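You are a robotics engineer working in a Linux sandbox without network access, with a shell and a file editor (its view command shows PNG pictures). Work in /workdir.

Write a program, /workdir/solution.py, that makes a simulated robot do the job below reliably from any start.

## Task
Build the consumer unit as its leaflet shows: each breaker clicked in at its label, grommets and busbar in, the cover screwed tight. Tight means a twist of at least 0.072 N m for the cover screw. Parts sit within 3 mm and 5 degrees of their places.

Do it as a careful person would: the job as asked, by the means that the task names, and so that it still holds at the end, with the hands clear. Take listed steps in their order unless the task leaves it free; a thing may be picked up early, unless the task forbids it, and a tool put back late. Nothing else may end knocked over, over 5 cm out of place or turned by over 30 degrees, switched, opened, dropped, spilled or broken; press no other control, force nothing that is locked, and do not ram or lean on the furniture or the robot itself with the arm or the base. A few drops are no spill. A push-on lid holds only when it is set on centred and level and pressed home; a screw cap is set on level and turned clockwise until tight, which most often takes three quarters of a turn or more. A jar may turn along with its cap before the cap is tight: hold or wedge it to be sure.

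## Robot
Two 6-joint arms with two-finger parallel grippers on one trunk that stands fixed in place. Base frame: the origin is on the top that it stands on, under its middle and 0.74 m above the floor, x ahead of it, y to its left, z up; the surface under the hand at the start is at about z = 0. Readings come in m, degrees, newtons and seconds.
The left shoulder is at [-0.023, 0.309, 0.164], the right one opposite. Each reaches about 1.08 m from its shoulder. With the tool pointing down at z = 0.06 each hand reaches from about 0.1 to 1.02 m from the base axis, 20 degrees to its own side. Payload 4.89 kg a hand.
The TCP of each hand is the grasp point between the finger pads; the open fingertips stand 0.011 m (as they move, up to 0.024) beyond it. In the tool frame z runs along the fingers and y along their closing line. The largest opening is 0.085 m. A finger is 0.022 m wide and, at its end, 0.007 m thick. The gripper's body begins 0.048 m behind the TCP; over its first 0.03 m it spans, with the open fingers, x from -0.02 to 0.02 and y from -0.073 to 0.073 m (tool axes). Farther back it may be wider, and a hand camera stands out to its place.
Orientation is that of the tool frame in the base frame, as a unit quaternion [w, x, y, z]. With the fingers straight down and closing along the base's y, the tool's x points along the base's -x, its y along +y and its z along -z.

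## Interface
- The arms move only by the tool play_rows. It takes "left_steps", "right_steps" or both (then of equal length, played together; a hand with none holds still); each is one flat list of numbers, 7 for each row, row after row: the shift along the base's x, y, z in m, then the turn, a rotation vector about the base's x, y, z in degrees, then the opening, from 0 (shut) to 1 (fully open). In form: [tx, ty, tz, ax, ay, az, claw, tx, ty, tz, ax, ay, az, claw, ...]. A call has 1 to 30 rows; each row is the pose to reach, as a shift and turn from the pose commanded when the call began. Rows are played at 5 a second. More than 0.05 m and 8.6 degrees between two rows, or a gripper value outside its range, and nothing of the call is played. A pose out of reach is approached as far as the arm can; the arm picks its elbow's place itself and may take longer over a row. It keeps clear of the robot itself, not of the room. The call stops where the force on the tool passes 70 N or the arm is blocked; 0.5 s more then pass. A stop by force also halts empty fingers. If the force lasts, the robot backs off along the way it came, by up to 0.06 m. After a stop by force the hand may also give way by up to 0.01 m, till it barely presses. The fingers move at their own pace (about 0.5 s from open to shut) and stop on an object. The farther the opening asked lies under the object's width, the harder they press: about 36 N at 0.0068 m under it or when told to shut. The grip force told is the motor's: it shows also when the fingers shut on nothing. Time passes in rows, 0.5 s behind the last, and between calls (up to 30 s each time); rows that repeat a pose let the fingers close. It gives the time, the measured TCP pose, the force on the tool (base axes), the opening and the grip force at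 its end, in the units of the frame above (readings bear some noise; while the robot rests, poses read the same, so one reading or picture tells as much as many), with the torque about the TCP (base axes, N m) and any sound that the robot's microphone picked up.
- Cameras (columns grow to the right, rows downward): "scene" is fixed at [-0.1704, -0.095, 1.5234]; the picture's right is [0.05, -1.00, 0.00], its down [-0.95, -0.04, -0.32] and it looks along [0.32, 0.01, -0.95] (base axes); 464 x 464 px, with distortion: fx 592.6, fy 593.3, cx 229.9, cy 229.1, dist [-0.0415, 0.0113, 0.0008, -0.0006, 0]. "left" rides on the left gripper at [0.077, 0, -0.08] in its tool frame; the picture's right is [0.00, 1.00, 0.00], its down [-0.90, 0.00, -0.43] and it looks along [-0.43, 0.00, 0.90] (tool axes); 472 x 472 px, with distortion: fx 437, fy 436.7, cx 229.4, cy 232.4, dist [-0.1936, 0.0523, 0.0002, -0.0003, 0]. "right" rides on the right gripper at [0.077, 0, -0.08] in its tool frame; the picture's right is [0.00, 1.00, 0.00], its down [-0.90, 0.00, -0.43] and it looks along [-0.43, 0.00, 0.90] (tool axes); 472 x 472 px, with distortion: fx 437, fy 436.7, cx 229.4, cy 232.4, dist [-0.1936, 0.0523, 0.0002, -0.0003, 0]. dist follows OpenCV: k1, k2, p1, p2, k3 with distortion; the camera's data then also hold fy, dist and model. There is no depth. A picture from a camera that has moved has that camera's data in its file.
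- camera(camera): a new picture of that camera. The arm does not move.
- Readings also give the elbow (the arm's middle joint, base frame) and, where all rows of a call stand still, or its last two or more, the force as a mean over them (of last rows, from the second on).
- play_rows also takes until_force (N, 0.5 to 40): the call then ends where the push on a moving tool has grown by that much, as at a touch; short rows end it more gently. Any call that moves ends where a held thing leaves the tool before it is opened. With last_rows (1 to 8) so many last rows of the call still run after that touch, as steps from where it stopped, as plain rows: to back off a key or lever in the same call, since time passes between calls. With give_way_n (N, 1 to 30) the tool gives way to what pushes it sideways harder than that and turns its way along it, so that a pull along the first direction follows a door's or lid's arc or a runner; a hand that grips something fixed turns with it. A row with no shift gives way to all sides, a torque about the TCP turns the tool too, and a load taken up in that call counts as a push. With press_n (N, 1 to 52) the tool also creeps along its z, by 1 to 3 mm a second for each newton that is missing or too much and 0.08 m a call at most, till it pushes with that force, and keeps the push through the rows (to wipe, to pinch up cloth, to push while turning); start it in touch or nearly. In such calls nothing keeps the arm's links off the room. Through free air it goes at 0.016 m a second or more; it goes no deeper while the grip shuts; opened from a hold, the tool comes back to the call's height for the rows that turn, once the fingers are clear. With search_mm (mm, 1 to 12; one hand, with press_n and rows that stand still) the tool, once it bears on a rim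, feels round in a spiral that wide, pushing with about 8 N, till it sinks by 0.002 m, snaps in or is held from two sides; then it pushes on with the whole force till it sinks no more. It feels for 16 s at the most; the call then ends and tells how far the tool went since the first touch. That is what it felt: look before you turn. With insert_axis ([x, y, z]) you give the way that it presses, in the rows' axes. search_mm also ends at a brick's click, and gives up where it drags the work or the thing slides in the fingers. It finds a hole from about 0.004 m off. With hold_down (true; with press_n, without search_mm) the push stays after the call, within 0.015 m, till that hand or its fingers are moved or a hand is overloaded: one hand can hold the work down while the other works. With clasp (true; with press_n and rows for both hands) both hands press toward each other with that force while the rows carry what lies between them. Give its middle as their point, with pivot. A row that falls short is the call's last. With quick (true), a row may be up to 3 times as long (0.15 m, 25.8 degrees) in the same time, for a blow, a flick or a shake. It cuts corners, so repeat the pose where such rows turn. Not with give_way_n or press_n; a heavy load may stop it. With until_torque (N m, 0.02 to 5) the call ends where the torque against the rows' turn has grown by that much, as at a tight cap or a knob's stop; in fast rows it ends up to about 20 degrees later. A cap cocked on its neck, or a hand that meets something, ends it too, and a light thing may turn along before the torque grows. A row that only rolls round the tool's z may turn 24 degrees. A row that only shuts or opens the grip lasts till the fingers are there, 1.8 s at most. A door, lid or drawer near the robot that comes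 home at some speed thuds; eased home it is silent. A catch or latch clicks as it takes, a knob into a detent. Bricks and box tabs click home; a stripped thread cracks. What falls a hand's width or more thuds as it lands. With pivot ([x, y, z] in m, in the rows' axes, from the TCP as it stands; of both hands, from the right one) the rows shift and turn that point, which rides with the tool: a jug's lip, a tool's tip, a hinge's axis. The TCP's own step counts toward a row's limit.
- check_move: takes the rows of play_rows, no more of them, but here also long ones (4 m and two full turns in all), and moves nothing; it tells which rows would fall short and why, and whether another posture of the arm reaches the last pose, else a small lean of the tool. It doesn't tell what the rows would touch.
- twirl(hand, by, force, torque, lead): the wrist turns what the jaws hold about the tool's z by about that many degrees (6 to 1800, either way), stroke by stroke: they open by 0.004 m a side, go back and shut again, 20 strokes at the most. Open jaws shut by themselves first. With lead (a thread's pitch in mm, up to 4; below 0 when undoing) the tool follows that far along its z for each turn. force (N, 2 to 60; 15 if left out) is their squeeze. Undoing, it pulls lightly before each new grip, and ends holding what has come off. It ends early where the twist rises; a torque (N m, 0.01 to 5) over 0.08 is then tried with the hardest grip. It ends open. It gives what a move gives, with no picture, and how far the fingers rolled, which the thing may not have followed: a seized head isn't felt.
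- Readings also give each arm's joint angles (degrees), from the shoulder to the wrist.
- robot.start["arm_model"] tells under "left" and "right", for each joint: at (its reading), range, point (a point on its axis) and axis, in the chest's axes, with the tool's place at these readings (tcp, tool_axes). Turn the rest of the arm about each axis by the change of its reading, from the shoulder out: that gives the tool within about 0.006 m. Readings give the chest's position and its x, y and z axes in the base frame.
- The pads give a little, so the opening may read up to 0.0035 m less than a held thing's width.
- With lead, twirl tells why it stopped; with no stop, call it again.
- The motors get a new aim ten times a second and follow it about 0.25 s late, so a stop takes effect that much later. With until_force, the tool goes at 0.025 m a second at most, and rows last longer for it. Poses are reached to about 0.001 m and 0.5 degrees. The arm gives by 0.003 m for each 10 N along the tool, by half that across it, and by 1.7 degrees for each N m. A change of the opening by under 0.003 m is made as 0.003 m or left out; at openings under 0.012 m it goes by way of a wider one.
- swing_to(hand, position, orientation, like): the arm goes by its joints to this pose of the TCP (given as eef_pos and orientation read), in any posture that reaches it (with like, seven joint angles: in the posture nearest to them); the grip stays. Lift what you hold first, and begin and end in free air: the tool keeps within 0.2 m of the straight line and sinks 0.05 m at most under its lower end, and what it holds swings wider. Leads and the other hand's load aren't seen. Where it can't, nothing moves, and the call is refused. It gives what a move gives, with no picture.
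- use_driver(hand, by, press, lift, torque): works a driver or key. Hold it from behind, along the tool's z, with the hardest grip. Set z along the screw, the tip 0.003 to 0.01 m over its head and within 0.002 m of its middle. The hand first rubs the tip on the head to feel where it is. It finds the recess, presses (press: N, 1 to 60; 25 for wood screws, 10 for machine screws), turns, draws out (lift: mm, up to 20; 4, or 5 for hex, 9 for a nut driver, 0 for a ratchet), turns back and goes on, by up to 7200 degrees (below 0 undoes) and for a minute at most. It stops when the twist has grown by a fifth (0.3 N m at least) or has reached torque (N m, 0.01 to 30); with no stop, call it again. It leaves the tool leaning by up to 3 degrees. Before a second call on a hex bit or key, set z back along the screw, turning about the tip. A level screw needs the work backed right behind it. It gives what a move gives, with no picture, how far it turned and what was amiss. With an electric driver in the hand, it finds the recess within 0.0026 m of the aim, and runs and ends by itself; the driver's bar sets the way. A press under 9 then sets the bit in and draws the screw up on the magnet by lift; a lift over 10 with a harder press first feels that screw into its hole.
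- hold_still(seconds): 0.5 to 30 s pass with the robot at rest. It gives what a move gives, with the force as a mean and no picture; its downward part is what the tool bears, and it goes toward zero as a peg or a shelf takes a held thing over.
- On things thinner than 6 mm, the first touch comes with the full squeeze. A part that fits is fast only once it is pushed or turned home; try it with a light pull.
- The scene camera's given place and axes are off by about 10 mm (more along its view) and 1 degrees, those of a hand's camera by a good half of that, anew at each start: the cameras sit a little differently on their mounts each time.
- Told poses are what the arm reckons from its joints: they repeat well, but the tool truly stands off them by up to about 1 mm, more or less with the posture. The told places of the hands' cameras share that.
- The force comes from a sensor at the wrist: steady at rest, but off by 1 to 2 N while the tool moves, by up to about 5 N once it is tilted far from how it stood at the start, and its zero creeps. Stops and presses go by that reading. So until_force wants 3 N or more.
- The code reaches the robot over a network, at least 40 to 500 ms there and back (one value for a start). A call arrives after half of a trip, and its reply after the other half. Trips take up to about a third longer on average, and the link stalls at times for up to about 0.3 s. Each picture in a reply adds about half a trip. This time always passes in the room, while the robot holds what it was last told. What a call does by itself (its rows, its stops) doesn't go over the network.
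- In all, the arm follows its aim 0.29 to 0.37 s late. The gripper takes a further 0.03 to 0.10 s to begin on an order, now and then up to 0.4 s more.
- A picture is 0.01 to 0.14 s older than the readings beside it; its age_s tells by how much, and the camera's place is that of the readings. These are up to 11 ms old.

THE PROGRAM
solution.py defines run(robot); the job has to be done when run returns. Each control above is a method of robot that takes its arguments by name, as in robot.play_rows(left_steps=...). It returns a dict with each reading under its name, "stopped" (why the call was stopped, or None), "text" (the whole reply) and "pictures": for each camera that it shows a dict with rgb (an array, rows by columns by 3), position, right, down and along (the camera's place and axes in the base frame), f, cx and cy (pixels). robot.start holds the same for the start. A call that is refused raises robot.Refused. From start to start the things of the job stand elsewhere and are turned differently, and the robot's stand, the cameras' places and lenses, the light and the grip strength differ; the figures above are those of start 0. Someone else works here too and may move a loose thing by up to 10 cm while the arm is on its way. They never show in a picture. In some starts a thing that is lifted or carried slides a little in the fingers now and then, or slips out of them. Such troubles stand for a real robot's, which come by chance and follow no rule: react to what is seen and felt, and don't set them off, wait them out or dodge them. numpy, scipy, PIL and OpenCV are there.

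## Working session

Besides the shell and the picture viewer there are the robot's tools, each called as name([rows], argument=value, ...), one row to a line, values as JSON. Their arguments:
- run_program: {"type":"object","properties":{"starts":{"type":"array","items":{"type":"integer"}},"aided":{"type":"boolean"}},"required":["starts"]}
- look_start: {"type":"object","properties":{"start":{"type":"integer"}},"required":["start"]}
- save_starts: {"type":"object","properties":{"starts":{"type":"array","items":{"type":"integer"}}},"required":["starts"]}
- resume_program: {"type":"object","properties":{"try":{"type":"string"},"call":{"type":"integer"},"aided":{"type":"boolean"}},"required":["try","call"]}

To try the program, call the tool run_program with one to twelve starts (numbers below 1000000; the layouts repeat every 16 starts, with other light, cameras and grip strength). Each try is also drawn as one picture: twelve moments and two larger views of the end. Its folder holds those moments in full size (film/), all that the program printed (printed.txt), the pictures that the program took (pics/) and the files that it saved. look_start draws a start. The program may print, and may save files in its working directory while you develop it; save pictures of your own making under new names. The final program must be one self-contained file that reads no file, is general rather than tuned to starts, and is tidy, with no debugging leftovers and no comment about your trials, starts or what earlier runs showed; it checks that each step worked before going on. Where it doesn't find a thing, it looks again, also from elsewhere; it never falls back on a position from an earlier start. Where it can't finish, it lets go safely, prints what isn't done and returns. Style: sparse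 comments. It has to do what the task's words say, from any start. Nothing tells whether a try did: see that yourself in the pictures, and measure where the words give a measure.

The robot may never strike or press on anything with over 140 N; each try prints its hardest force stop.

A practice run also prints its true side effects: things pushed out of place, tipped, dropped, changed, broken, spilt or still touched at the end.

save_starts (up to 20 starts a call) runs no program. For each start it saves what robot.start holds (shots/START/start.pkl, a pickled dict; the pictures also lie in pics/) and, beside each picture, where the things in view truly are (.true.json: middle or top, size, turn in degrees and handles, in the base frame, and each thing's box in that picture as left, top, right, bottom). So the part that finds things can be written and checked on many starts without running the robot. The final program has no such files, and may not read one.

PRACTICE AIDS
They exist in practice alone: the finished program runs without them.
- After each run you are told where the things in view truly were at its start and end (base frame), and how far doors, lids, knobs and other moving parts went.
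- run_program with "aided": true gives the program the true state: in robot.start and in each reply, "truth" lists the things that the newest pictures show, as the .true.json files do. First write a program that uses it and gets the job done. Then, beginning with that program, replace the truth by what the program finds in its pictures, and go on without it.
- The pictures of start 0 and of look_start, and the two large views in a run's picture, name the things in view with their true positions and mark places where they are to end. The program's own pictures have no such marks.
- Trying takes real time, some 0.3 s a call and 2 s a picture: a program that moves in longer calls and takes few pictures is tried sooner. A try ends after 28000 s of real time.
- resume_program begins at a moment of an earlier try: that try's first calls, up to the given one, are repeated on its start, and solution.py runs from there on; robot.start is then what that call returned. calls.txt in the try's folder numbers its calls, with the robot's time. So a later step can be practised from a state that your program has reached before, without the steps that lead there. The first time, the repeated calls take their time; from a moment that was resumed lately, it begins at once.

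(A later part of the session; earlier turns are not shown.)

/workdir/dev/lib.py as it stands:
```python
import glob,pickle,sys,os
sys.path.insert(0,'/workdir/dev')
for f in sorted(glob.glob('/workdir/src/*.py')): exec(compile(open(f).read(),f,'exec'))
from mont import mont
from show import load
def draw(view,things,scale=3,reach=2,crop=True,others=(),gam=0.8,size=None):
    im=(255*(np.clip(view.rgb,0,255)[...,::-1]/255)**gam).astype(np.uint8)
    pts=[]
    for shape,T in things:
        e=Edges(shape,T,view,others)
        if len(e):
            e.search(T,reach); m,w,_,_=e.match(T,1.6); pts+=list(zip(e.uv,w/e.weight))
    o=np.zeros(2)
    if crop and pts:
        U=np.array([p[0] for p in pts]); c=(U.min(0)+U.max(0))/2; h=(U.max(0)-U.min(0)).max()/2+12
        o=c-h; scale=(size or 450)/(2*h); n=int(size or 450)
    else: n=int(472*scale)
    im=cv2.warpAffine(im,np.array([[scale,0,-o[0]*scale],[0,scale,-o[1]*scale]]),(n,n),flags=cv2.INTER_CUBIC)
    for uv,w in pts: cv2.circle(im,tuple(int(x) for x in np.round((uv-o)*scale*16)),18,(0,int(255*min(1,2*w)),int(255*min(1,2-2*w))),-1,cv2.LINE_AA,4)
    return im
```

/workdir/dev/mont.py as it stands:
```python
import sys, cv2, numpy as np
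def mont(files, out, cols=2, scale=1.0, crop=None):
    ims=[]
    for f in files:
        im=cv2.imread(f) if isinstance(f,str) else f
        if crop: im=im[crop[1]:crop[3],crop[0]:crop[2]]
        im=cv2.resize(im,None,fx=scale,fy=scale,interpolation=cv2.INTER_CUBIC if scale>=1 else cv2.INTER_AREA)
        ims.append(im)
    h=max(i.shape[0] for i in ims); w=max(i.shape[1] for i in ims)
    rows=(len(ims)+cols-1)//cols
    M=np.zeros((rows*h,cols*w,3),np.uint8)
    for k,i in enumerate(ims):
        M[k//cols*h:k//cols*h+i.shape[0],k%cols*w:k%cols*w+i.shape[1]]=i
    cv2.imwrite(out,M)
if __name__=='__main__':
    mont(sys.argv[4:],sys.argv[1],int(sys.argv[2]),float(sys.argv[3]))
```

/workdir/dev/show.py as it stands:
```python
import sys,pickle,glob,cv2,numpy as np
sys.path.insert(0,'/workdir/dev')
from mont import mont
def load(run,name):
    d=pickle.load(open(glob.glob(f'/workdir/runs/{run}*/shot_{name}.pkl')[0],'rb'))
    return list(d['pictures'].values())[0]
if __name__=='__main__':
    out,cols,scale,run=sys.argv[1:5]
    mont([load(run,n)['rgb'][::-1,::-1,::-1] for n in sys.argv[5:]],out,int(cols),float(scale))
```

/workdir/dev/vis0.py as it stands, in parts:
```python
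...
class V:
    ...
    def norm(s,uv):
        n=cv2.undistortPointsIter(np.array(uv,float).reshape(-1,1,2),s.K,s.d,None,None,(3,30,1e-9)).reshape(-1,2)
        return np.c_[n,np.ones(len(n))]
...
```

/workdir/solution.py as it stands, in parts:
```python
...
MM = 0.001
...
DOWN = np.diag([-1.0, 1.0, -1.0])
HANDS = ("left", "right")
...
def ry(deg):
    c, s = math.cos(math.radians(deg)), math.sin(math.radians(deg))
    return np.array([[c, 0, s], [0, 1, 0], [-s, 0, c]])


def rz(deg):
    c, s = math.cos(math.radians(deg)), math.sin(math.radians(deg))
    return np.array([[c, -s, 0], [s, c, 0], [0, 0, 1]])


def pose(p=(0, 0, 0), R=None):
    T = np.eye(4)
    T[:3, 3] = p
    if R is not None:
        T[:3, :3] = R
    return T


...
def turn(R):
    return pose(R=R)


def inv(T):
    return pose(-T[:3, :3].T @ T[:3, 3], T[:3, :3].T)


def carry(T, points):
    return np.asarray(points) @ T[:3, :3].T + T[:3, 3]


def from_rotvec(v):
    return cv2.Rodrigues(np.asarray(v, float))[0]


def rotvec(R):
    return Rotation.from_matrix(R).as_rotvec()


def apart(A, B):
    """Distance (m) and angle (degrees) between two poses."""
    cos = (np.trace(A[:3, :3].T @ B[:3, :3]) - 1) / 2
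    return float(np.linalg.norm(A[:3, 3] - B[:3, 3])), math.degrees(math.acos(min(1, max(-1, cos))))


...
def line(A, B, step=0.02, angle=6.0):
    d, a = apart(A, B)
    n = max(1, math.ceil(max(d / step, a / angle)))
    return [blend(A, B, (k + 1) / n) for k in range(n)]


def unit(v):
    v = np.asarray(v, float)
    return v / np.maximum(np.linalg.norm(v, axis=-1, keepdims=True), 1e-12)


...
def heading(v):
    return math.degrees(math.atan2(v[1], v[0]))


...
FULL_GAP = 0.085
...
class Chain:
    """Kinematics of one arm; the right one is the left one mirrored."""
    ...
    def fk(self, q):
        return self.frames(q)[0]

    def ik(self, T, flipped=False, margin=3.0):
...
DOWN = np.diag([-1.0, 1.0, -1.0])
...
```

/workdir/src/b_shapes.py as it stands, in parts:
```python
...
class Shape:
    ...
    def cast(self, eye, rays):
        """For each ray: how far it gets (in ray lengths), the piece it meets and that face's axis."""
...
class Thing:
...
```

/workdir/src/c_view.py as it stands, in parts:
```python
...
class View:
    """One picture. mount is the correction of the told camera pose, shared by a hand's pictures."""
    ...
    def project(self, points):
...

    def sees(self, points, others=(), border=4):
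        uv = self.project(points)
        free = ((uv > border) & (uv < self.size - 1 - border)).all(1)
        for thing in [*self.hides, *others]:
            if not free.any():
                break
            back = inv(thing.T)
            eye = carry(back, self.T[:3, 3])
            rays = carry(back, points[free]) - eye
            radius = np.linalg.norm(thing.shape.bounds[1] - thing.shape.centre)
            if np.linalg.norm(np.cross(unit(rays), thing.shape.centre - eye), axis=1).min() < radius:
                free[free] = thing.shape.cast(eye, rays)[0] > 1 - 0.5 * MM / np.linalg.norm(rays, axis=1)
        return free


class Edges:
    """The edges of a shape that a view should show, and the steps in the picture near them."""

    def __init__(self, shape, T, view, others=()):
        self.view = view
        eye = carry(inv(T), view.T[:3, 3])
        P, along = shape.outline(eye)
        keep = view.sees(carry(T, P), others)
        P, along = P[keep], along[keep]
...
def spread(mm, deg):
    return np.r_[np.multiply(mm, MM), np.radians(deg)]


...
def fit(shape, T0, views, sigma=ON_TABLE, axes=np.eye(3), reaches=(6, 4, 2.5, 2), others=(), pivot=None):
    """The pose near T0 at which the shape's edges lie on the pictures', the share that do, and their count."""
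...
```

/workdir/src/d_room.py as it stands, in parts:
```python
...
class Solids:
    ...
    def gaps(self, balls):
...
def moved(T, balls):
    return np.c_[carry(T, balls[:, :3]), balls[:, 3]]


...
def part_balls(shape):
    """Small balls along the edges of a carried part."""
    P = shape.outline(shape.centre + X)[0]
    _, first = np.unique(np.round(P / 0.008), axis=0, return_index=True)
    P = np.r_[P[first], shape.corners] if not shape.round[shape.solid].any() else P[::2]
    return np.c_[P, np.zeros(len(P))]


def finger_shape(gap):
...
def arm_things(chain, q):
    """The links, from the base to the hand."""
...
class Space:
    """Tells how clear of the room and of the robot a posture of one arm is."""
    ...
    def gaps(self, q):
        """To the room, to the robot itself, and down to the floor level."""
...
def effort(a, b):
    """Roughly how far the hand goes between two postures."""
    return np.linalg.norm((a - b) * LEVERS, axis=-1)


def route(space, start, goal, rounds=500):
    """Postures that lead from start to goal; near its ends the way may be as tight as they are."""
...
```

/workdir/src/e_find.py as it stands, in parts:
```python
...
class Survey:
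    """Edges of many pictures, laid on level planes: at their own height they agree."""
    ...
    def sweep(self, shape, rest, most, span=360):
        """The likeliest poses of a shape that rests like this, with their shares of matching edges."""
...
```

```bash
cd /workdir; cat > src/f_arm.py <<'E'


# ---------------------------------------------------------------- moving and looking

class Trouble(Exception):
    """A step didn't work out."""


PARKED = np.array([100.0, -25, 70, 45, 90, 0])
CAMERA_LEAN = 25.5


class Arm:
    def __init__(self, bench, name):
        start = bench.robot.start
        self.bench, self.name = bench, name
        self.chain = Chain(start["arm_model"][name], np.array(start["chest position"]))
        self.read(start)
        self.opening = min(self.gap, FULL_GAP)
        self.mount, self.load, self.box = np.eye(4), None, None
        self.lens = inv(self.T) @ View(start["pictures"][name], self.mount).told

    def read(self, reply):
        w, x, y, z = reply[self.name + "_orientation"]
        self.T = pose(reply[self.name + "_eef_pos"], Rotation.from_quat([x, y, z, w]).as_matrix())
        self.q = np.delete(np.array(reply[self.name + "_joint angles"], float), 2)
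        self.gap, self.force = reply[self.name + "_finger_gap"], np.array(reply[self.name + "_ft_force"])

    @property
    def other(self):
        return next(arm for arm in self.bench.arms if arm is not self)

    def call(self, tool, **arguments):
        reply = getattr(self.bench.robot, tool)(**arguments)
        for arm in self.bench.arms:
            arm.read(reply)
        return reply

    def rows(self, poses):
        claw = min(1.0, self.opening / FULL_GAP)
        return {self.name + "_steps": [float(v) for T in poses for v in (
            *(T[:3, 3] - self.T[:3, 3]), *np.degrees(rotvec(T[:3, :3] @ self.T[:3, :3].T)), claw)]}

    def play(self, poses, **options):
        """Plays TCP poses as rows, till they end or one call is stopped; gives the last reply."""
        while True:
            n = next((k for k, T in enumerate(poses[:30]) if apart(self.T, T)[1] > 165), 30)
            part, poses = poses[:n], poses[n:]
            reply = self.call("play_rows", **self.rows(part), **options)
            if reply["stopped"] or not poses or apart(self.T, part[-1])[0] > 0.008:
                return reply

    def follow(self, poses):
        reply = self.play(poses + poses[-1:])
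        far, angle = apart(self.T, poses[-1])
        if reply["stopped"] or far > 0.008 or angle > 3:
            raise Trouble(reply["stopped"] or f"the {self.name} hand fell short")

    def straight(self, T, step=0.02):
        self.follow(line(self.T, T, step))

    def grip(self, opening):
        self.opening = opening
        return self.play([self.T] * 3)

    def reaches(self, poses):
        return "every row is in reach" in self.bench.robot.check_move(**self.rows(poses))

    def space(self, gap=None, load=None, without=(), floor=0.0, other=None):
        things = [t for t in self.bench.obstacles() if t not in without]
        balls = None if load is None else moved(load.T, part_balls(load.shape))
        other = arm_things(self.other.chain, PARKED if other is None else other)
        return Space(self.chain, things, other, self.gap if gap is None else gap, balls, floor)

    def travel(self, q):
        """Goes to a posture, above all that may stand on the table."""
        if q is not PARKED and effort(self.other.q, PARKED) > 0.03:
            self.other.travel(PARKED)
        gap = self.gap if self.load else max(self.gap, self.opening)
        way = route(self.space(gap, self.load, floor=self.bench.floor, other=self.other.q), self.q, q)
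        if way is None:
            raise Trouble(f"there is no free way for the {self.name} arm")
        poses = []
        for a, b in zip(way, way[1:]):
            fine = [self.chain.fk(a + (b - a) * t) for t in np.linspace(0, 1, 41)]
            steps = np.array([apart(A, B) for A, B in zip(fine, fine[1:])]) / [0.04, 7.5]
            along = np.r_[0, np.cumsum(steps.max(1) + 1e-9)]
            marks = np.interp(np.linspace(0, along[-1], math.ceil(along[-1]) + 1), along, np.linspace(0, 1, 41))
            poses += [self.chain.fk(a + (b - a) * t) for t in marks]
        self.follow(poses[1:])

    def screens(self, q, other):
        return arm_things(self.chain, q)[:5] + arm_things(self.other.chain, other) + MAST

    def look(self):
        picture = self.bench.robot.camera(camera=self.name)["pictures"][self.name]
        fingers = Thing("fingers", finger_shape(self.gap), self.T)
        return View(picture, self.mount, [fingers] + self.screens(self.q, self.other.q))

    def outlook(self, target, distance, angles, others=()):
        """The handiest posture for a view of target, of these (heading, lean, cost); None if there is none."""
        options, space = [], self.space(floor=self.bench.floor)
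        for yaw, lean, cost in angles:
            R = rz(yaw) @ ry(CAMERA_LEAN - lean) @ DOWN
            T = pose(target - distance * R @ self.lens[:3, 2] - R @ self.lens[:3, 3], R)
            T[2, 3] = max(T[2, 3], self.bench.floor + 0.026)
            q = self.chain.ik(T, margin=8)
            if q is not None:
                options.append((cost + effort(q, self.q), q, carry(T, self.lens[:3, 3])))
        for _, q, eye in sorted(options, key=lambda o: o[0]):
            if (space.gaps(q) >= WAY_MARGINS).all() and in_sight(eye, target[None], [*self.screens(q, PARKED), *others])[0]:
                return q
        return None

    def look_at(self, target, distance, angles, others=()):
        q = self.outlook(np.asarray(target, float), distance, angles, others)
        if q is None:
            return None
        self.opening = FULL_GAP
        self.travel(q)
        return self.look()


def angles(leans, yaws=range(-180, 180, 15)):
    """Camera headings and leans; each later lean is less welcome."""
    return [(yaw, lean, 0.4 * k) for k, lean in enumerate(leans) for yaw in yaws]
E
python3 - <<'E'
s=open('/workdir/src/c_view.py').read()
old=s[s.index("    def sees("):s.index("class Edges")]
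new='''    def sees(self, points, others=(), border=4):
        uv = self.project(points)
        free = ((uv > border) & (uv < self.size - 1 - border)).all(1)
        free[free] = in_sight(self.T[:3, 3], points[free], [*self.hides, *others])
        return free


def in_sight(eye, points, things):
    free = np.ones(len(points), bool)
    for thing in things:
        if not free.any():
            break
        back = inv(thing.T)
        source = carry(back, eye)
        rays = carry(back, points[free]) - source
        radius = np.linalg.norm(thing.shape.bounds[1] - thing.shape.centre)
        if np.linalg.norm(np.cross(unit(rays), thing.shape.centre - source), axis=1).min() < radius:
            free[free] = thing.shape.cast(source, rays)[0] > 1 - 0.5 * MM / np.linalg.norm(rays, axis=1)
    return free


'''
s=s.replace(old,new)
open('/workdir/src/c_view.py','w').write(s)
E
cat > src/g_bench.py <<'E'


# ---------------------------------------------------------------- what is on the table

def block_out(x, y, height):
    return Thing("unseen", Shape([box("grey", x, y, (0, height))], 10000), pose())


class Bench:
    """The robot, and what it knows of the table."""

    def __init__(self, robot):
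        self.robot = robot
        self.arms = [Arm(self, name) for name in HANDS]
        self.things, self.views, self.floor = [], [], 0.27
        self.unseen = [block_out((710, 1500), 1500, 420)]

    def obstacles(self):
        return self.things + self.unseen

    def find_box(self):
        for arm in self.arms:
            for x, y in itertools.product((0.35, 0.2, 0.5), (0, -0.22, 0.22, -0.44, 0.44)):
                view = arm.look_at((x, y, 0), 0.46, angles((10, 25)))
                if view is None:
                    continue
                guesses = Survey([view], (x - 0.25, y - 0.25), (x + 0.25, y + 0.25)).sweep(BASE, pose(), 3)
                fits = [fit(BASE, T @ turn(rz(a)), [view], spread((20, 20, 5), (0.7, 0.7, 5)))
                        for _, T in guesses for a in (0, 180)]
                T, score, count = max(fits, key=lambda f: f[1])
                if score > 0.55 and count > 200:
                    return T, [view] if arm is self.arms[0] else []
        raise Trouble("the box is nowhere to be seen")

    def survey(self):
        T, views = self.find_box()
        middle = T[:3, 3] * [1, 1, 0]
        spots = [middle + [x, y, 0] for k, y in enumerate(np.linspace(-0.42, 0.42, 7))
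                 for x in ((-0.2, 0.05), (0.05, -0.2))[k % 2]]
        for arm, own in zip(self.arms, (spots[6:], spots[:6][::-1])):
            for yaw, lean in ((110, 25), (45, 45), (0, 5), (-45, 45), (-110, 25)):
                side = yaw * np.sign(arm.chain.base[1])
                views.append(arm.look_at(middle + 0.04 * Z, 0.36, angles((lean, 25), side + np.array([-20, 0, 20]))))
            views = [v for v in views if v]
            trials = [calibrate(arm.mount, T @ turn(rz(a)), views, (12, 8, 5, 3)) for a in (0, 180)]
            T = arm.box = calibrate(arm.mount, max(trials, key=lambda t: np.mean(t[1]))[0], views, (4, 3, 2))[0]
            print(arm.name, [np.round(t[1], 2) for t in trials], T[:3, 3], arm.mount[:3, 3] / MM, np.degrees(rotvec(arm.mount[:3, :3])))
            views += [arm.look_at(p, 0.41, angles((0, 15, 30))) for p in own]
            self.views += [v for v in views if v]
            views = []
E
cat > dev/rec.py <<'E'


# ---- development only: recording
import pickle, time, sys, traceback, glob, os
class Rec:
    def __init__(s, robot, n=0):
        s.r, s.start, s.Refused, s.n = robot, robot.start, robot.Refused, n
        s.f = open('rec.pkl', 'ab'); s.put('start', {}, robot.start); s.log = open('log.txt', 'a'); s.clock = 0; s.truth = robot.start.get('truth')
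    def put(s, name, kw, reply):
        r = dict(reply)
        if r.get('pictures'): r['pictures'] = {k: dict(p, rgb=cv2.imencode('.png', np.asarray(p['rgb']))[1]) for k, p in r['pictures'].items()}
        pickle.dump((name, kw, r), s.f); s.f.flush()
    def __getattr__(s, name):
        if name.startswith('__'): raise AttributeError(name)
        def call(**kw):
            s.n += 1
            try: reply = getattr(s.r, name)(**kw)
            except s.Refused as e:
                s.put(name, kw, {'refused': str(e)}); print(s.n, name, 'REFUSED', e, file=s.log, flush=True); raise
            s.put(name, kw, reply); s.clock = reply.get('clock', s.clock); s.truth = reply.get('truth') or s.truth
            h = next((k[:-6] for k in kw if k.endswith('_steps')), kw.get('hand', kw.get('camera')))
            o = {k: v for k, v in kw.items() if not k.endswith('_steps')}
            t = reply['text']; t = t.split('chest axes')[-1].split('\n', 1)[1:] if 'chest axes' in t else [t]
            print(s.n, s.clock, name, h, len(kw.get(f'{h}_steps', [])) // 7, o, reply.get(f'{h}_eef_pos', ''), reply.get(f'{h}_ft_force', ''), reply.get(f'{h}_finger_gap', ''), ' | '.join(t).replace('\n', ' | ')[:600], file=s.log, flush=True)
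            return reply
        return call
def save_state(bench, name):
    r = bench.robot; bench.robot = None
    import io
    class P(pickle.Pickler):
        def persistent_id(s, o):
            if isinstance(o, type) and o.__name__ in globals() and globals()[o.__name__] is o: return ('g', o.__name__)
            if isinstance(o, Shape):
                for k, v in globals().items():
                    if v is o: return ('g', k)
    with open('state_%s_%d.pkl' % (name, r.n), 'wb') as f: P(f).dump(bench)
    bench.robot = r
def load_state(path):
    class U(pickle.Unpickler):
        def persistent_load(s, p): return globals()[p[1]]
    return U(open(path, 'rb')).load()
E
cat > dev/e2.py <<'E'
def run(robot):
    r = Rec(robot); t = time.time()
    b = Bench(r)
    try: b.survey()
    except Trouble: traceback.print_exc(file=sys.stdout)
    print('done', r.n, r.clock, time.time() - t)
    save_state(b, 'survey')
E
cat > dev/mk.sh <<'E'
#!/bin/bash
cd /workdir
cat src/*.py dev/rec.py "$@" > solution.py
python3 -c "import ast;ast.parse(open('solution.py').read())"
E
chmod +x dev/mk.sh; dev/mk.sh dev/e2.py
cat > dev/fake.py <<'E'
from lib import *
import time
exec(open('/workdir/dev/rec.py').read())
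class Fake:
    """kinematic stand-in: follows rows exactly, pictures are those of the start"""
    Refused=RuntimeError
    def __init__(s,start):
        s.start=start; s.last=dict(start); s.ch={h:Chain(start['arm_model'][h],np.array(start['chest position'])) for h in HANDS}; s.n=0; s.rows=0
    def T(s,h):
        w,x,y,z=s.last[h+'_orientation']; return pose(s.last[h+'_eef_pos'],Rotation.from_quat([x,y,z,w]).as_matrix())
    def play_rows(s,**kw):
        s.n+=1
        for h in HANDS:
            if h+'_steps' in kw:
                R=np.array(kw[h+'_steps']).reshape(-1,7); T0=s.T(h); P=T0; assert len(R)<=30; s.rows+=len(R)+3
                for r in R:
                    T=pose(T0[:3,3]+r[:3],from_rotvec(np.radians(r[3:6]))@T0[:3,:3]); d,a=apart(P,T); assert d<0.05 and a<8.6,(d,a); P=T
                    q=s.ch[h].ik(T,margin=0); assert q is not None
                x,y,z,w=Rotation.from_matrix(T[:3,:3]).as_quat()
                s.last=dict(s.last,**{h+'_eef_pos':T[:3,3],h+'_orientation':[w,x,y,z],h+'_joint angles':np.insert(q,2,0),h+'_finger_gap':r[6]*.085})
        return s.last
    def camera(s,camera):
        C=s.T(camera)@pose([.077,0,-.08],np.array([[0,1,0],[-.9026,0,-.4305],[-.4305,0,.9026]]).T)
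        return {'pictures':{camera:dict(s.start['pictures'][camera],position=C[:3,3],right=C[:3,0],down=C[:3,1],along=C[:3,2])}}
    def check_move(s,**kw): return {'every row is in reach':1}
if __name__=='__main__':
  for st in (0,14,1,15):
    r=Fake(pickle.load(open(f'/workdir/shots/{st}/start.pkl','rb'))); b=Bench(r); t=time.time()
    T=pose([.354,-.235 if st==14 else -.015,0],rz(-90))
    b.arms[0].look_at((.35,0,0),.46,angles((10,25)))
    b.find_box=lambda:(T,[])
    calibrate=lambda m,T,v,r:(T,[1])
    b.survey()
    print(st,r.n,r.rows*.2,time.time()-t,len(b.views))
    for v in b.views: print('   ',np.round(v.T[:3,3],2),np.round(v.T[:3,2],2),round(heading(v.T[:3,1])))
E
cd dev; python3 fake.py 2>&1 | head -70
```

```text
left [array([0.27, 0.24, 0.24, 0.22, 0.26]), array([0.26, 0.24, 0.23, 0.22, 0.26])] [ 3.52882550e-01 -1.48497986e-02 -1.75733163e-04] [-5.48084529  3.91061687 -6.7978032 ] [0.58609056 0.8407079  0.35585417]
right [array([0.17, 0.18, 0.19, 0.18, 0.16]), array([0.18, 0.18, 0.18, 0.19, 0.21])] [ 0.35211428 -0.01412523  0.00042873] [-7.2673646  -0.53393288  9.67546066] [0.59859638 0.97212624 1.0720389 ]
0 28 72.60000000000001 3.624310255050659 24
    [ 0.36 -0.17  0.38] [-0.01  0.41 -0.91] 90
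    [ 0.18 -0.2   0.35] [ 0.48  0.51 -0.71] 45
    [ 0.33 -0.01  0.41] [ 0.08 -0.01 -1.  ] -20
    [0.12 0.09 0.35] [ 0.64 -0.28 -0.71] -25
    [0.35 0.14 0.38] [ 0.01 -0.41 -0.91] -90
    [ 0.4  -0.01  0.42] [ 0.01 -0.01 -1.  ] -165
    [ 0.15 -0.01  0.42] [ 0.01 -0.01 -1.  ] -165
    [0.15 0.13 0.42] [ 0.02 -0.   -1.  ] -135
    [0.4  0.13 0.42] [ 0.02 -0.   -1.  ] -135
    [0.4  0.26 0.42] [ 0.02  0.01 -1.  ] -105
    [0.15 0.26 0.42] [ 0.01  0.02 -1.  ] -60
    [0.15 0.4  0.42] [ 0.01  0.01 -1.  ] -75
    [0.4  0.4  0.42] [ 0.02  0.   -1.  ] -120
    [0.35 0.13 0.37] [ 0.02 -0.41 -0.91] -91
    [0.17 0.16 0.34] [ 0.51 -0.48 -0.71] -46
    [ 0.33 -0.03  0.39] [ 0.07  0.04 -1.  ] 19
    [ 0.13 -0.13  0.34] [ 0.63  0.31 -0.71] 24
    [ 0.36 -0.16  0.37] [-0.02  0.41 -0.91] 89
    [ 0.41 -0.15  0.4 ] [-0.01 -0.02 -1.  ] 119
    [ 0.16 -0.16  0.4 ] [-0.02 -0.   -1.  ] 59
    [ 0.16 -0.3   0.4 ] [-0.02 -0.01 -1.  ] 74
    [ 0.41 -0.29  0.4 ] [-0.01 -0.01 -1.  ] 104
    [ 0.41 -0.44  0.4 ] [-0.02 -0.01 -1.  ] 74
    [ 0.16 -0.44  0.4 ] [-0.02  0.   -1.  ] 44
left [array([0.22, 0.21, 0.25, 0.21, 0.22]), array([0.21, 0.21, 0.24, 0.24, 0.21])] [ 3.54002802e-01 -2.35091670e-01  1.63759532e-04] [ 2.17087677 -1.21349644 -2.20089701] [-0.249794   -0.56807142 -0.04872262]
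right [array([0.18, 0.18, 0.2 , 0.2 , 0.19]), array([0.19, 0.18, 0.2 , 0.2 , 0.19])] [ 3.54108494e-01 -2.34874662e-01 -6.84694882e-05] [-2.03329955 -4.31932127  3.23726466] [-0.55091793  0.14369181  0.87723154]
14 29 80.4 3.8812432289123535 24
    [ 0.35 -0.39  0.38] [ 0.01  0.43 -0.9 ] 90
    [ 0.12 -0.34  0.35] [ 0.65  0.29 -0.7 ] 25
    [ 0.32 -0.23  0.4 ] [ 0.09 -0.01 -1.  ] 0
    [ 0.12 -0.12  0.35] [ 0.64 -0.31 -0.7 ] -25
    [ 0.36 -0.08  0.38] [-0.01 -0.43 -0.9 ] -90
    [ 0.4  -0.24  0.41] [-0.    0.01 -1.  ] -180
    [ 0.15 -0.24  0.41] [ 0.    0.01 -1.  ] 150
    [ 0.15 -0.1   0.41] [-0.    0.01 -1.  ] -180
    [ 0.4  -0.1   0.41] [-0.01  0.01 -1.  ] -165
    [0.41 0.04 0.41] [-0.01  0.   -1.  ] -135
    [0.16 0.04 0.41] [-0.01 -0.   -1.  ] -90
    [0.16 0.18 0.41] [-0.01 -0.   -1.  ] -90
    [0.41 0.18 0.41] [-0.01  0.   -1.  ] -120
    [ 0.35 -0.08  0.37] [ 0.   -0.43 -0.9 ] -91
    [ 0.24 -0.    0.34] [ 0.3  -0.65 -0.7 ] -66
    [ 0.32 -0.25  0.4 ] [ 0.09  0.04 -1.  ] 19
    [ 0.21 -0.3   0.37] [ 0.39  0.18 -0.9 ] 24
    [ 0.36 -0.39  0.37] [-0.    0.43 -0.9 ] 89
    [ 0.41 -0.38  0.41] [-0.01  0.01 -1.  ] 119
    [ 0.15 -0.38  0.41] [ 0.    0.01 -1.  ] 59
    [ 0.15 -0.52  0.41] [ 0.01  0.   -1.  ] 14
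    [ 0.4  -0.51  0.41] [-0.   -0.01 -1.  ] -121
    [ 0.41 -0.65  0.41] [-0.01 -0.01 -1.  ] -151
    [ 0.15 -0.65  0.41] [ 0.01 -0.01 -1.  ] -61
left [array([0.2 , 0.21, 0.2 , 0.19, 0.23]), array([0.22, 0.22, 0.21, 0.19, 0.21])] [ 0.35484887 -0.01506361 -0.00046332] [ 4.7599205   5.15557344 -7.80442883] [ 0.4939403  -0.53661028  0.23904524]
right [array([0.2 , 0.18, 0.21, 0.19, 0.18]), array([0.19, 0.18, 0.21, 0.19, 0.21])] [ 3.54832273e-01 -1.55118312e-02 -1.43602605e-04] [-8.95879584 -7.96914842  1.7697986 ] [-1.13228976  1.00249294  1.71198992]
1 29 76.2 3.7545645236968994 24
    [ 0.35 -0.17  0.39] [ 0.01  0.41 -0.91] 90
    [ 0.17 -0.19  0.35] [ 0.5   0.49 -0.71] 45
    [ 0.33 -0.    0.41] [ 0.07 -0.04 -1.  ] -20
    [0.12 0.1  0.35] [ 0.63 -0.3  -0.71] -25
    [0.36 0.14 0.39] [-0.01 -0.41 -0.91] -90
    [ 0.4  -0.02  0.42] [ 0.01  0.01 -1.  ] -165
    [ 0.15 -0.02  0.42] [ 0.01  0.01 -1.  ] -165
    [0.15 0.12 0.42] [-0.    0.01 -1.  ] -135
    [0.4  0.12 0.42] [-0.    0.01 -1.  ] -135
    [0.41 0.26 0.42] [-0.01  0.01 -1.  ] -105
    [0.16 0.26 0.42] [-0.01  0.   -1.  ] -60
    [0.16 0.4  0.42] [-0.01  0.01 -1.  ] -75
    [0.41 0.4  0.42] [-0.    0.01 -1.  ] -120
```

run_program(starts=[0,14,2,9])

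```text
start 0: the program ran to its end; ended at 98 s after 53 calls; force stops 0; side effects: none; picture: runs/007_start0/film.png
truly, at the start (base frame, m): comb busbar middle [0.121, 0.03, 0.014], turned 97.0 degrees; cable grommet middle [0.248, 0.208, 0.015], turned -46.0 degrees; cable grommet middle [0.084, 0.134, 0.015], turned -62.0 degrees; cable grommet middle [0.175, 0.102, 0.015], turned 36.0 degrees; consumer unit cover middle [0.376, 0.268, 0.013], turned -92.0 degrees; main switch middle [0.485, -0.407, 0.018], turned 166.0 degrees; earth leakage breaker middle [0.183, -0.152, 0.018], turned 86.0 degrees; oven breaker middle [0.184, -0.325, 0.041], turned -94.0 degrees; hob breaker middle [0.436, -0.18, 0.041], turned -83.0 degrees; socket breaker middle [0.371, -0.32, 0.041], turned -82.0 degrees; fan breaker middle [0.188, -0.236, 0.041], turned -96.0 degrees; lighting breaker middle [0.303, -0.24, 0.041], turned -104.0 degrees; blanking piece middle [0.235, -0.376, 0.036], turned -106.0 degrees; electric cross screwdriver middle [0.492, -0.271, 0.159], turned -72.0 degrees; consumer unit leaflet middle [0.6, 0.086, 0.133], turned -86.0 degrees; way bar (green end pushed in: it drives in; red: o middle [0.488, -0.273, 0.108], slid to 0.005 (shut -0.005, open 0.005)
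truly, at the end (base frame, m): comb busbar middle [0.121, 0.03, 0.014], turned 97.0 degrees; cable grommet middle [0.248, 0.208, 0.015], turned -46.0 degrees; cable grommet middle [0.084, 0.134, 0.015], turned -62.0 degrees; cable grommet middle [0.175, 0.102, 0.015], turned 36.0 degrees; consumer unit cover middle [0.376, 0.268, 0.013], turned -92.0 degrees; main switch middle [0.485, -0.407, 0.018], turned 166.0 degrees; earth leakage breaker middle [0.183, -0.152, 0.018], turned 86.0 degrees; oven breaker middle [0.184, -0.325, 0.041], turned -94.0 degrees; hob breaker middle [0.436, -0.18, 0.041], turned -83.0 degrees; socket breaker middle [0.371, -0.32, 0.041], turned -82.0 degrees; fan breaker middle [0.188, -0.236, 0.041], turned -96.0 degrees; lighting breaker middle [0.303, -0.24, 0.041], turned -104.0 degrees; blanking piece middle [0.235, -0.376, 0.036], turned -106.0 degrees; cover screw middle [0.176, 0.471, 0.003], turned -19.0 degrees; electric cross screwdriver middle [0.492, -0.271, 0.159], turned -72.0 degrees; way bar (green end pushed in: it drives in; red: o middle [0.488, -0.273, 0.108], slid to 0.005 (shut -0.005, open 0.005)
truly, parts that move: way bar (green end pushed in: it drives in; red: o slides from -5 (shut) to 5 (open) mm: 5 at the start, 5 to 5 on the way, 5 at the end; electric cross screwdriver shaft turns from 0 (shut) to 360 (open) degrees: 0 at the start, 0 to 0 on the way, 0 at the end
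left [array([0.82, 0.77, 0.8 , 0.82, 0.79, 0.79]), array([0.79, 0.67, 0.75, 0.76, 0.76, 0.68])] [ 0.35381024 -0.01395024  0.00065403] [ 2.12879791 -0.76972813 -3.87468366] [-0.14222679  0.33127807 -0.15688667]
right [array([0.76, 0.76, 0.78, 0.75, 0.73]), array([0.67, 0.72, 0.72, 0.71, 0.61])] [ 3.55784900e-01 -1.59407980e-02 -3.02923647e-04] [-0.12491695 -2.65834567  1.4563942 ] [ 0.21737238  0.34943023 -0.12740632]
done 53 97.7 50.727704763412476

start 14: the program ran to its end; ended at 92 s after 54 calls; force stops 0; side effects: none; picture: runs/007_start14/film.png
truly, at the start (base frame, m): comb busbar middle [0.125, -0.204, 0.014], turned 132.0 degrees; cable grommet middle [0.118, -0.012, 0.015], turned -158.0 degrees; cable grommet middle [0.176, -0.111, 0.015], turned -113.0 degrees; cable grommet middle [0.06, -0.169, 0.015], turned -105.0 degrees; consumer unit cover middle [0.378, 0.077, 0.013], turned 113.0 degrees; main switch middle [0.414, -0.521, 0.041], turned -89.0 degrees; earth leakage breaker middle [0.216, -0.383, 0.018], turned 176.0 degrees; oven breaker middle [0.203, -0.524, 0.041], turned -82.0 degrees; hob breaker middle [0.438, -0.411, 0.041], turned -84.0 degrees; socket breaker middle [0.388, -0.582, 0.041], turned -112.0 degrees; lighting breaker middle [0.362, -0.46, 0.041], turned -96.0 degrees; blanking piece middle [0.246, -0.582, 0.036], turned -92.0 degrees; consumer unit leaflet middle [0.612, -0.16, 0.133], turned -89.0 degrees
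truly, at the end (base frame, m): consumer unit cover middle [0.378, 0.077, 0.013], turned 113.0 degrees; main switch middle [0.414, -0.521, 0.041], turned -89.0 degrees; earth leakage breaker middle [0.216, -0.383, 0.018], turned 176.0 degrees; oven breaker middle [0.203, -0.524, 0.041], turned -82.0 degrees; hob breaker middle [0.438, -0.411, 0.041], turned -84.0 degrees; socket breaker middle [0.388, -0.582, 0.041], turned -112.0 degrees; fan breaker middle [0.221, -0.465, 0.041], turned -93.0 degrees; lighting breaker middle [0.362, -0.46, 0.041], turned -96.0 degrees; blanking piece middle [0.246, -0.582, 0.036], turned -92.0 degrees; electric cross screwdriver middle [0.56, -0.489, 0.159], turned -79.0 degrees; way bar (green end pushed in: it drives in; red: o middle [0.555, -0.49, 0.108], slid to 0.005 (shut -0.005, open 0.005)
truly, parts that move: way bar (green end pushed in: it drives in; red: o slides from -5 (shut) to 5 (open) mm: 5 at the start, 5 to 5 on the way, 5 at the end; electric cross screwdriver shaft turns from 0 (shut) to 360 (open) degrees: 0 at the start, 0 to 0 on the way, 0 at the end
left [array([0.74, 0.76, 0.78, 0.8 , 0.8 , 0.75]), array([0.73, 0.65, 0.74, 0.73, 0.77, 0.67])] [ 0.35447299 -0.21537606  0.0008281 ] [ 1.51143626  1.11509907 -4.95425635] [ 0.05159579 -0.27460019 -0.00609347]
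right [array([0.74, 0.74, 0.72, 0.75, 0.72]), array([0.67, 0.7 , 0.65, 0.71, 0.65])] [ 3.55352499e-01 -2.14996684e-01  2.27720900e-04] [ 3.29917119  6.57772819 -5.40561971] [-0.23298217  0.11735325  0.10946719]
done 54 91.3 47.671870708465576

start 2: the program ran to its end; ended at 82 s after 53 calls; force stops 0; side effects: none; picture: runs/007_start2/film.png
truly, at the start (base frame, m): comb busbar middle [0.132, 0.036, 0.014], turned 50.0 degrees; cable grommet middle [0.149, 0.242, 0.015], turned -23.0 degrees; cable grommet middle [0.21, 0.16, 0.023], turned -90.0 degrees; cable grommet middle [0.21, 0.1, 0.023], turned -90.0 degrees; consumer unit cover middle [0.361, 0.274, 0.013], turned -97.0 degrees; main switch middle [0.02, -0.166, 0.018], turned 127.0 degrees; earth leakage breaker middle [0.189, -0.136, 0.018], turned 76.0 degrees; oven breaker middle [0.223, -0.306, 0.041], turned -87.0 degrees; hob breaker middle [0.383, -0.212, 0.041], turned -89.0 degrees; socket breaker middle [0.376, -0.358, 0.041], turned -86.0 degrees; fan breaker middle [0.261, -0.24, 0.041], turned -82.0 degrees; lighting breaker middle [0.381, -0.29, 0.041], turned -66.0 degrees; blanking piece middle [0.146, -0.256, 0.036], turned -80.0 degrees; electric cross screwdriver middle [0.504, -0.285, 0.159], turned -108.0 degrees; consumer unit leaflet middle [0.579, 0.022, 0.133], turned -90.0 degrees; way bar (green end pushed in: it drives in; red: o middle [0.5, -0.283, 0.108], slid to 0.005 (shut -0.005, open 0.005)
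truly, at the end (base frame, m): comb busbar middle [0.132, 0.036, 0.014], turned 50.0 degrees; cable grommet middle [0.149, 0.242, 0.015], turned -23.0 degrees; cable grommet middle [0.21, 0.16, 0.023], turned -90.0 degrees; cable grommet middle [0.21, 0.1, 0.023], turned -90.0 degrees; consumer unit cover middle [0.361, 0.274, 0.013], turned -97.0 degrees; main switch middle [0.02, -0.166, 0.018], turned 127.0 degrees; earth leakage breaker middle [0.189, -0.136, 0.018], turned 76.0 degrees; oven breaker middle [0.223, -0.306, 0.041], turned -87.0 degrees; hob breaker middle [0.383, -0.212, 0.041], turned -89.0 degrees; socket breaker middle [0.376, -0.358, 0.041], turned -86.0 degrees; fan breaker middle [0.261, -0.24, 0.041], turned -82.0 degrees; lighting breaker middle [0.381, -0.29, 0.041], turned -66.0 degrees; blanking piece middle [0.146, -0.256, 0.036], turned -80.0 degrees; cover screw middle [0.152, 0.346, 0.004], turned -137.0 degrees; electric cross screwdriver middle [0.504, -0.285, 0.159], turned -108.0 degrees; way bar (green end pushed in: it drives in; red: o middle [0.5, -0.283, 0.108], slid to 0.005 (shut -0.005, open 0.005)
truly, parts that move: way bar (green end pushed in: it drives in; red: o slides from -5 (shut) to 5 (open) mm: 5 at the start, 5 to 5 on the way, 5 at the end; electric cross screwdriver shaft turns from 0 (shut) to 360 (open) degrees: 0 at the start, 0 to 0 on the way, 0 at the end
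left [array([0.82, 0.78, 0.78, 0.8 , 0.82, 0.76]), array([0.8 , 0.68, 0.73, 0.74, 0.78, 0.67])] [ 3.54092821e-01 -1.46361162e-02  2.35222437e-04] [ 2.14902863 -3.53941521 -4.624811  ] [-0.0015674   0.74395285  0.26632916]
right [array([0.79, 0.78, 0.8 , 0.75, 0.76]), array([0.72, 0.72, 0.72, 0.71, 0.64])] [ 0.35493858 -0.01564256 -0.00037055] [-3.73275204  1.61432376  3.46950209] [0.30551894 0.52382554 0.14723966]
done 53 82.4 44.614152669906616

start 9: the program ran to its end; ended at 99 s after 53 calls; force stops 0; side effects: none; picture: runs/007_start9/film.png
truly, at the start (base frame, m): comb busbar middle [0.182, -0.067, 0.005], turned 8.0 degrees; cable grommet middle [0.175, 0.071, 0.015], turned -124.0 degrees; consumer unit cover middle [0.378, 0.325, 0.013], turned -85.0 degrees; main switch middle [0.295, -0.41, 0.018], turned 44.0 degrees; earth leakage breaker middle [0.158, -0.141, 0.018], turned -133.0 degrees; oven breaker middle [0.144, -0.228, 0.041], turned -75.0 degrees; hob breaker middle [0.299, -0.155, 0.041], turned -84.0 degrees; socket breaker middle [0.348, -0.307, 0.041], turned -100.0 degrees; fan breaker middle [0.267, -0.227, 0.041], turned -111.0 degrees; lighting breaker middle [0.387, -0.253, 0.041], turned -68.0 degrees; blanking piece middle [0.189, -0.3, 0.036], turned -96.0 degrees; cover screw middle [0.259, 0.364, 0.004], turned 175.0 degrees; cover screw middle [0.142, 0.307, 0.003], turned -107.0 degrees; electric cross screwdriver middle [0.508, -0.23, 0.159], turned -71.0 degrees; consumer unit leaflet middle [0.602, 0.105, 0.133], turned -88.0 degrees; way bar (green end pushed in: it drives in; red: o middle [0.503, -0.231, 0.108], slid to 0.005 (shut -0.005, open 0.005)
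truly, at the end (base frame, m): comb busbar middle [0.182, -0.067, 0.005], turned 8.0 degrees; cable grommet middle [0.175, 0.071, 0.015], turned -124.0 degrees; consumer unit cover middle [0.378, 0.325, 0.013], turned -85.0 degrees; main switch middle [0.295, -0.41, 0.018], turned 44.0 degrees; earth leakage breaker middle [0.158, -0.141, 0.018], turned -133.0 degrees; oven breaker middle [0.144, -0.228, 0.041], turned -75.0 degrees; hob breaker middle [0.299, -0.155, 0.041], turned -84.0 degrees; socket breaker middle [0.348, -0.307, 0.041], turned -100.0 degrees; fan breaker middle [0.267, -0.227, 0.041], turned -111.0 degrees; lighting breaker middle [0.387, -0.253, 0.041], turned -68.0 degrees; blanking piece middle [0.189, -0.3, 0.036], turned -96.0 degrees; cover screw middle [0.259, 0.364, 0.004], turned 175.0 degrees; cover screw middle [0.142, 0.307, 0.003], turned -107.0 degrees; electric cross screwdriver middle [0.508, -0.23, 0.159], turned -71.0 degrees; way bar (green end pushed in: it drives in; red: o middle [0.503, -0.231, 0.108], slid to 0.005 (shut -0.005, open 0.005); electric cross screwdriver shaft middle [0.508, -0.229, 0.055], turned to 0.0 degrees (shut 0.0, open 360.0)
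truly, parts that move: way bar (green end pushed in: it drives in; red: o slides from -5 (shut) to 5 (open) mm: 5 at the start, 5 to 5 on the way, 5 at the end; electric cross screwdriver shaft turns from 0 (shut) to 360 (open) degrees: 0 at the start, 0 to 0 on the way, 0 at the end
left [array([0.81, 0.75, 0.73, 0.8 , 0.79, 0.76]), array([0.76, 0.66, 0.67, 0.74, 0.76, 0.66])] [ 3.55797071e-01  3.35769517e-02 -1.42865548e-04] [-0.16148372 -0.1481022   4.03103587] [-0.39663005 -0.49283456  0.29374941]
right [array([0.66, 0.62, 0.64, 0.72, 0.68]), array([0.69, 0.71, 0.72, 0.71, 0.65])] [0.35549548 0.0333755  0.00056678] [-6.40497256 -2.76177375 16.19672392] [-0.08957734 -0.00557503 -0.54242832]
done 53 98.5 49.97656011581421
```

```bash
cd /workdir; ls runs; for d in runs/00[7-9]* runs/010*; do cat $d/printed.txt; done
```

```text
002_start5
003_start0
004_start0
005_start0
006_start2
007_start0
007_start14
007_start2
007_start9
left [array([0.82, 0.77, 0.8 , 0.82, 0.79, 0.79]), array([0.79, 0.67, 0.75, 0.76, 0.76, 0.68])] [ 0.35381024 -0.01395024  0.00065403] [ 2.12879791 -0.76972813 -3.87468366] [-0.14222679  0.33127807 -0.15688667]
right [array([0.76, 0.76, 0.78, 0.75, 0.73]), array([0.67, 0.72, 0.72, 0.71, 0.61])] [ 3.55784900e-01 -1.59407980e-02 -3.02923647e-04] [-0.12491695 -2.65834567  1.4563942 ] [ 0.21737238  0.34943023 -0.12740632]
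done 53 97.7 50.727704763412476
left [array([0.74, 0.76, 0.78, 0.8 , 0.8 , 0.75]), array([0.73, 0.65, 0.74, 0.73, 0.77, 0.67])] [ 0.35447299 -0.21537606  0.0008281 ] [ 1.51143626  1.11509907 -4.95425635] [ 0.05159579 -0.27460019 -0.00609347]
right [array([0.74, 0.74, 0.72, 0.75, 0.72]), array([0.67, 0.7 , 0.65, 0.71, 0.65])] [ 3.55352499e-01 -2.14996684e-01  2.27720900e-04] [ 3.29917119  6.57772819 -5.40561971] [-0.23298217  0.11735325  0.10946719]
done 54 91.3 47.671870708465576
left [array([0.82, 0.78, 0.78, 0.8 , 0.82, 0.76]), array([0.8 , 0.68, 0.73, 0.74, 0.78, 0.67])] [ 3.54092821e-01 -1.46361162e-02  2.35222437e-04] [ 2.14902863 -3.53941521 -4.624811  ] [-0.0015674   0.74395285  0.26632916]
right [array([0.79, 0.78, 0.8 , 0.75, 0.76]), array([0.72, 0.72, 0.72, 0.71, 0.64])] [ 0.35493858 -0.01564256 -0.00037055] [-3.73275204  1.61432376  3.46950209] [0.30551894 0.52382554 0.14723966]
done 53 82.4 44.614152669906616
left [array([0.81, 0.75, 0.73, 0.8 , 0.79, 0.76]), array([0.76, 0.66, 0.67, 0.74, 0.76, 0.66])] [ 3.55797071e-01  3.35769517e-02 -1.42865548e-04] [-0.16148372 -0.1481022   4.03103587] [-0.39663005 -0.49283456  0.29374941]
right [array([0.66, 0.62, 0.64, 0.72, 0.68]), array([0.69, 0.71, 0.72, 0.71, 0.65])] [0.35549548 0.0333755  0.00056678] [-6.40497256 -2.76177375 16.19672392] [-0.08957734 -0.00557503 -0.54242832]
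done 53 98.5 49.97656011581421cat: 'runs/010*/printed.txt': No such file or directory
```

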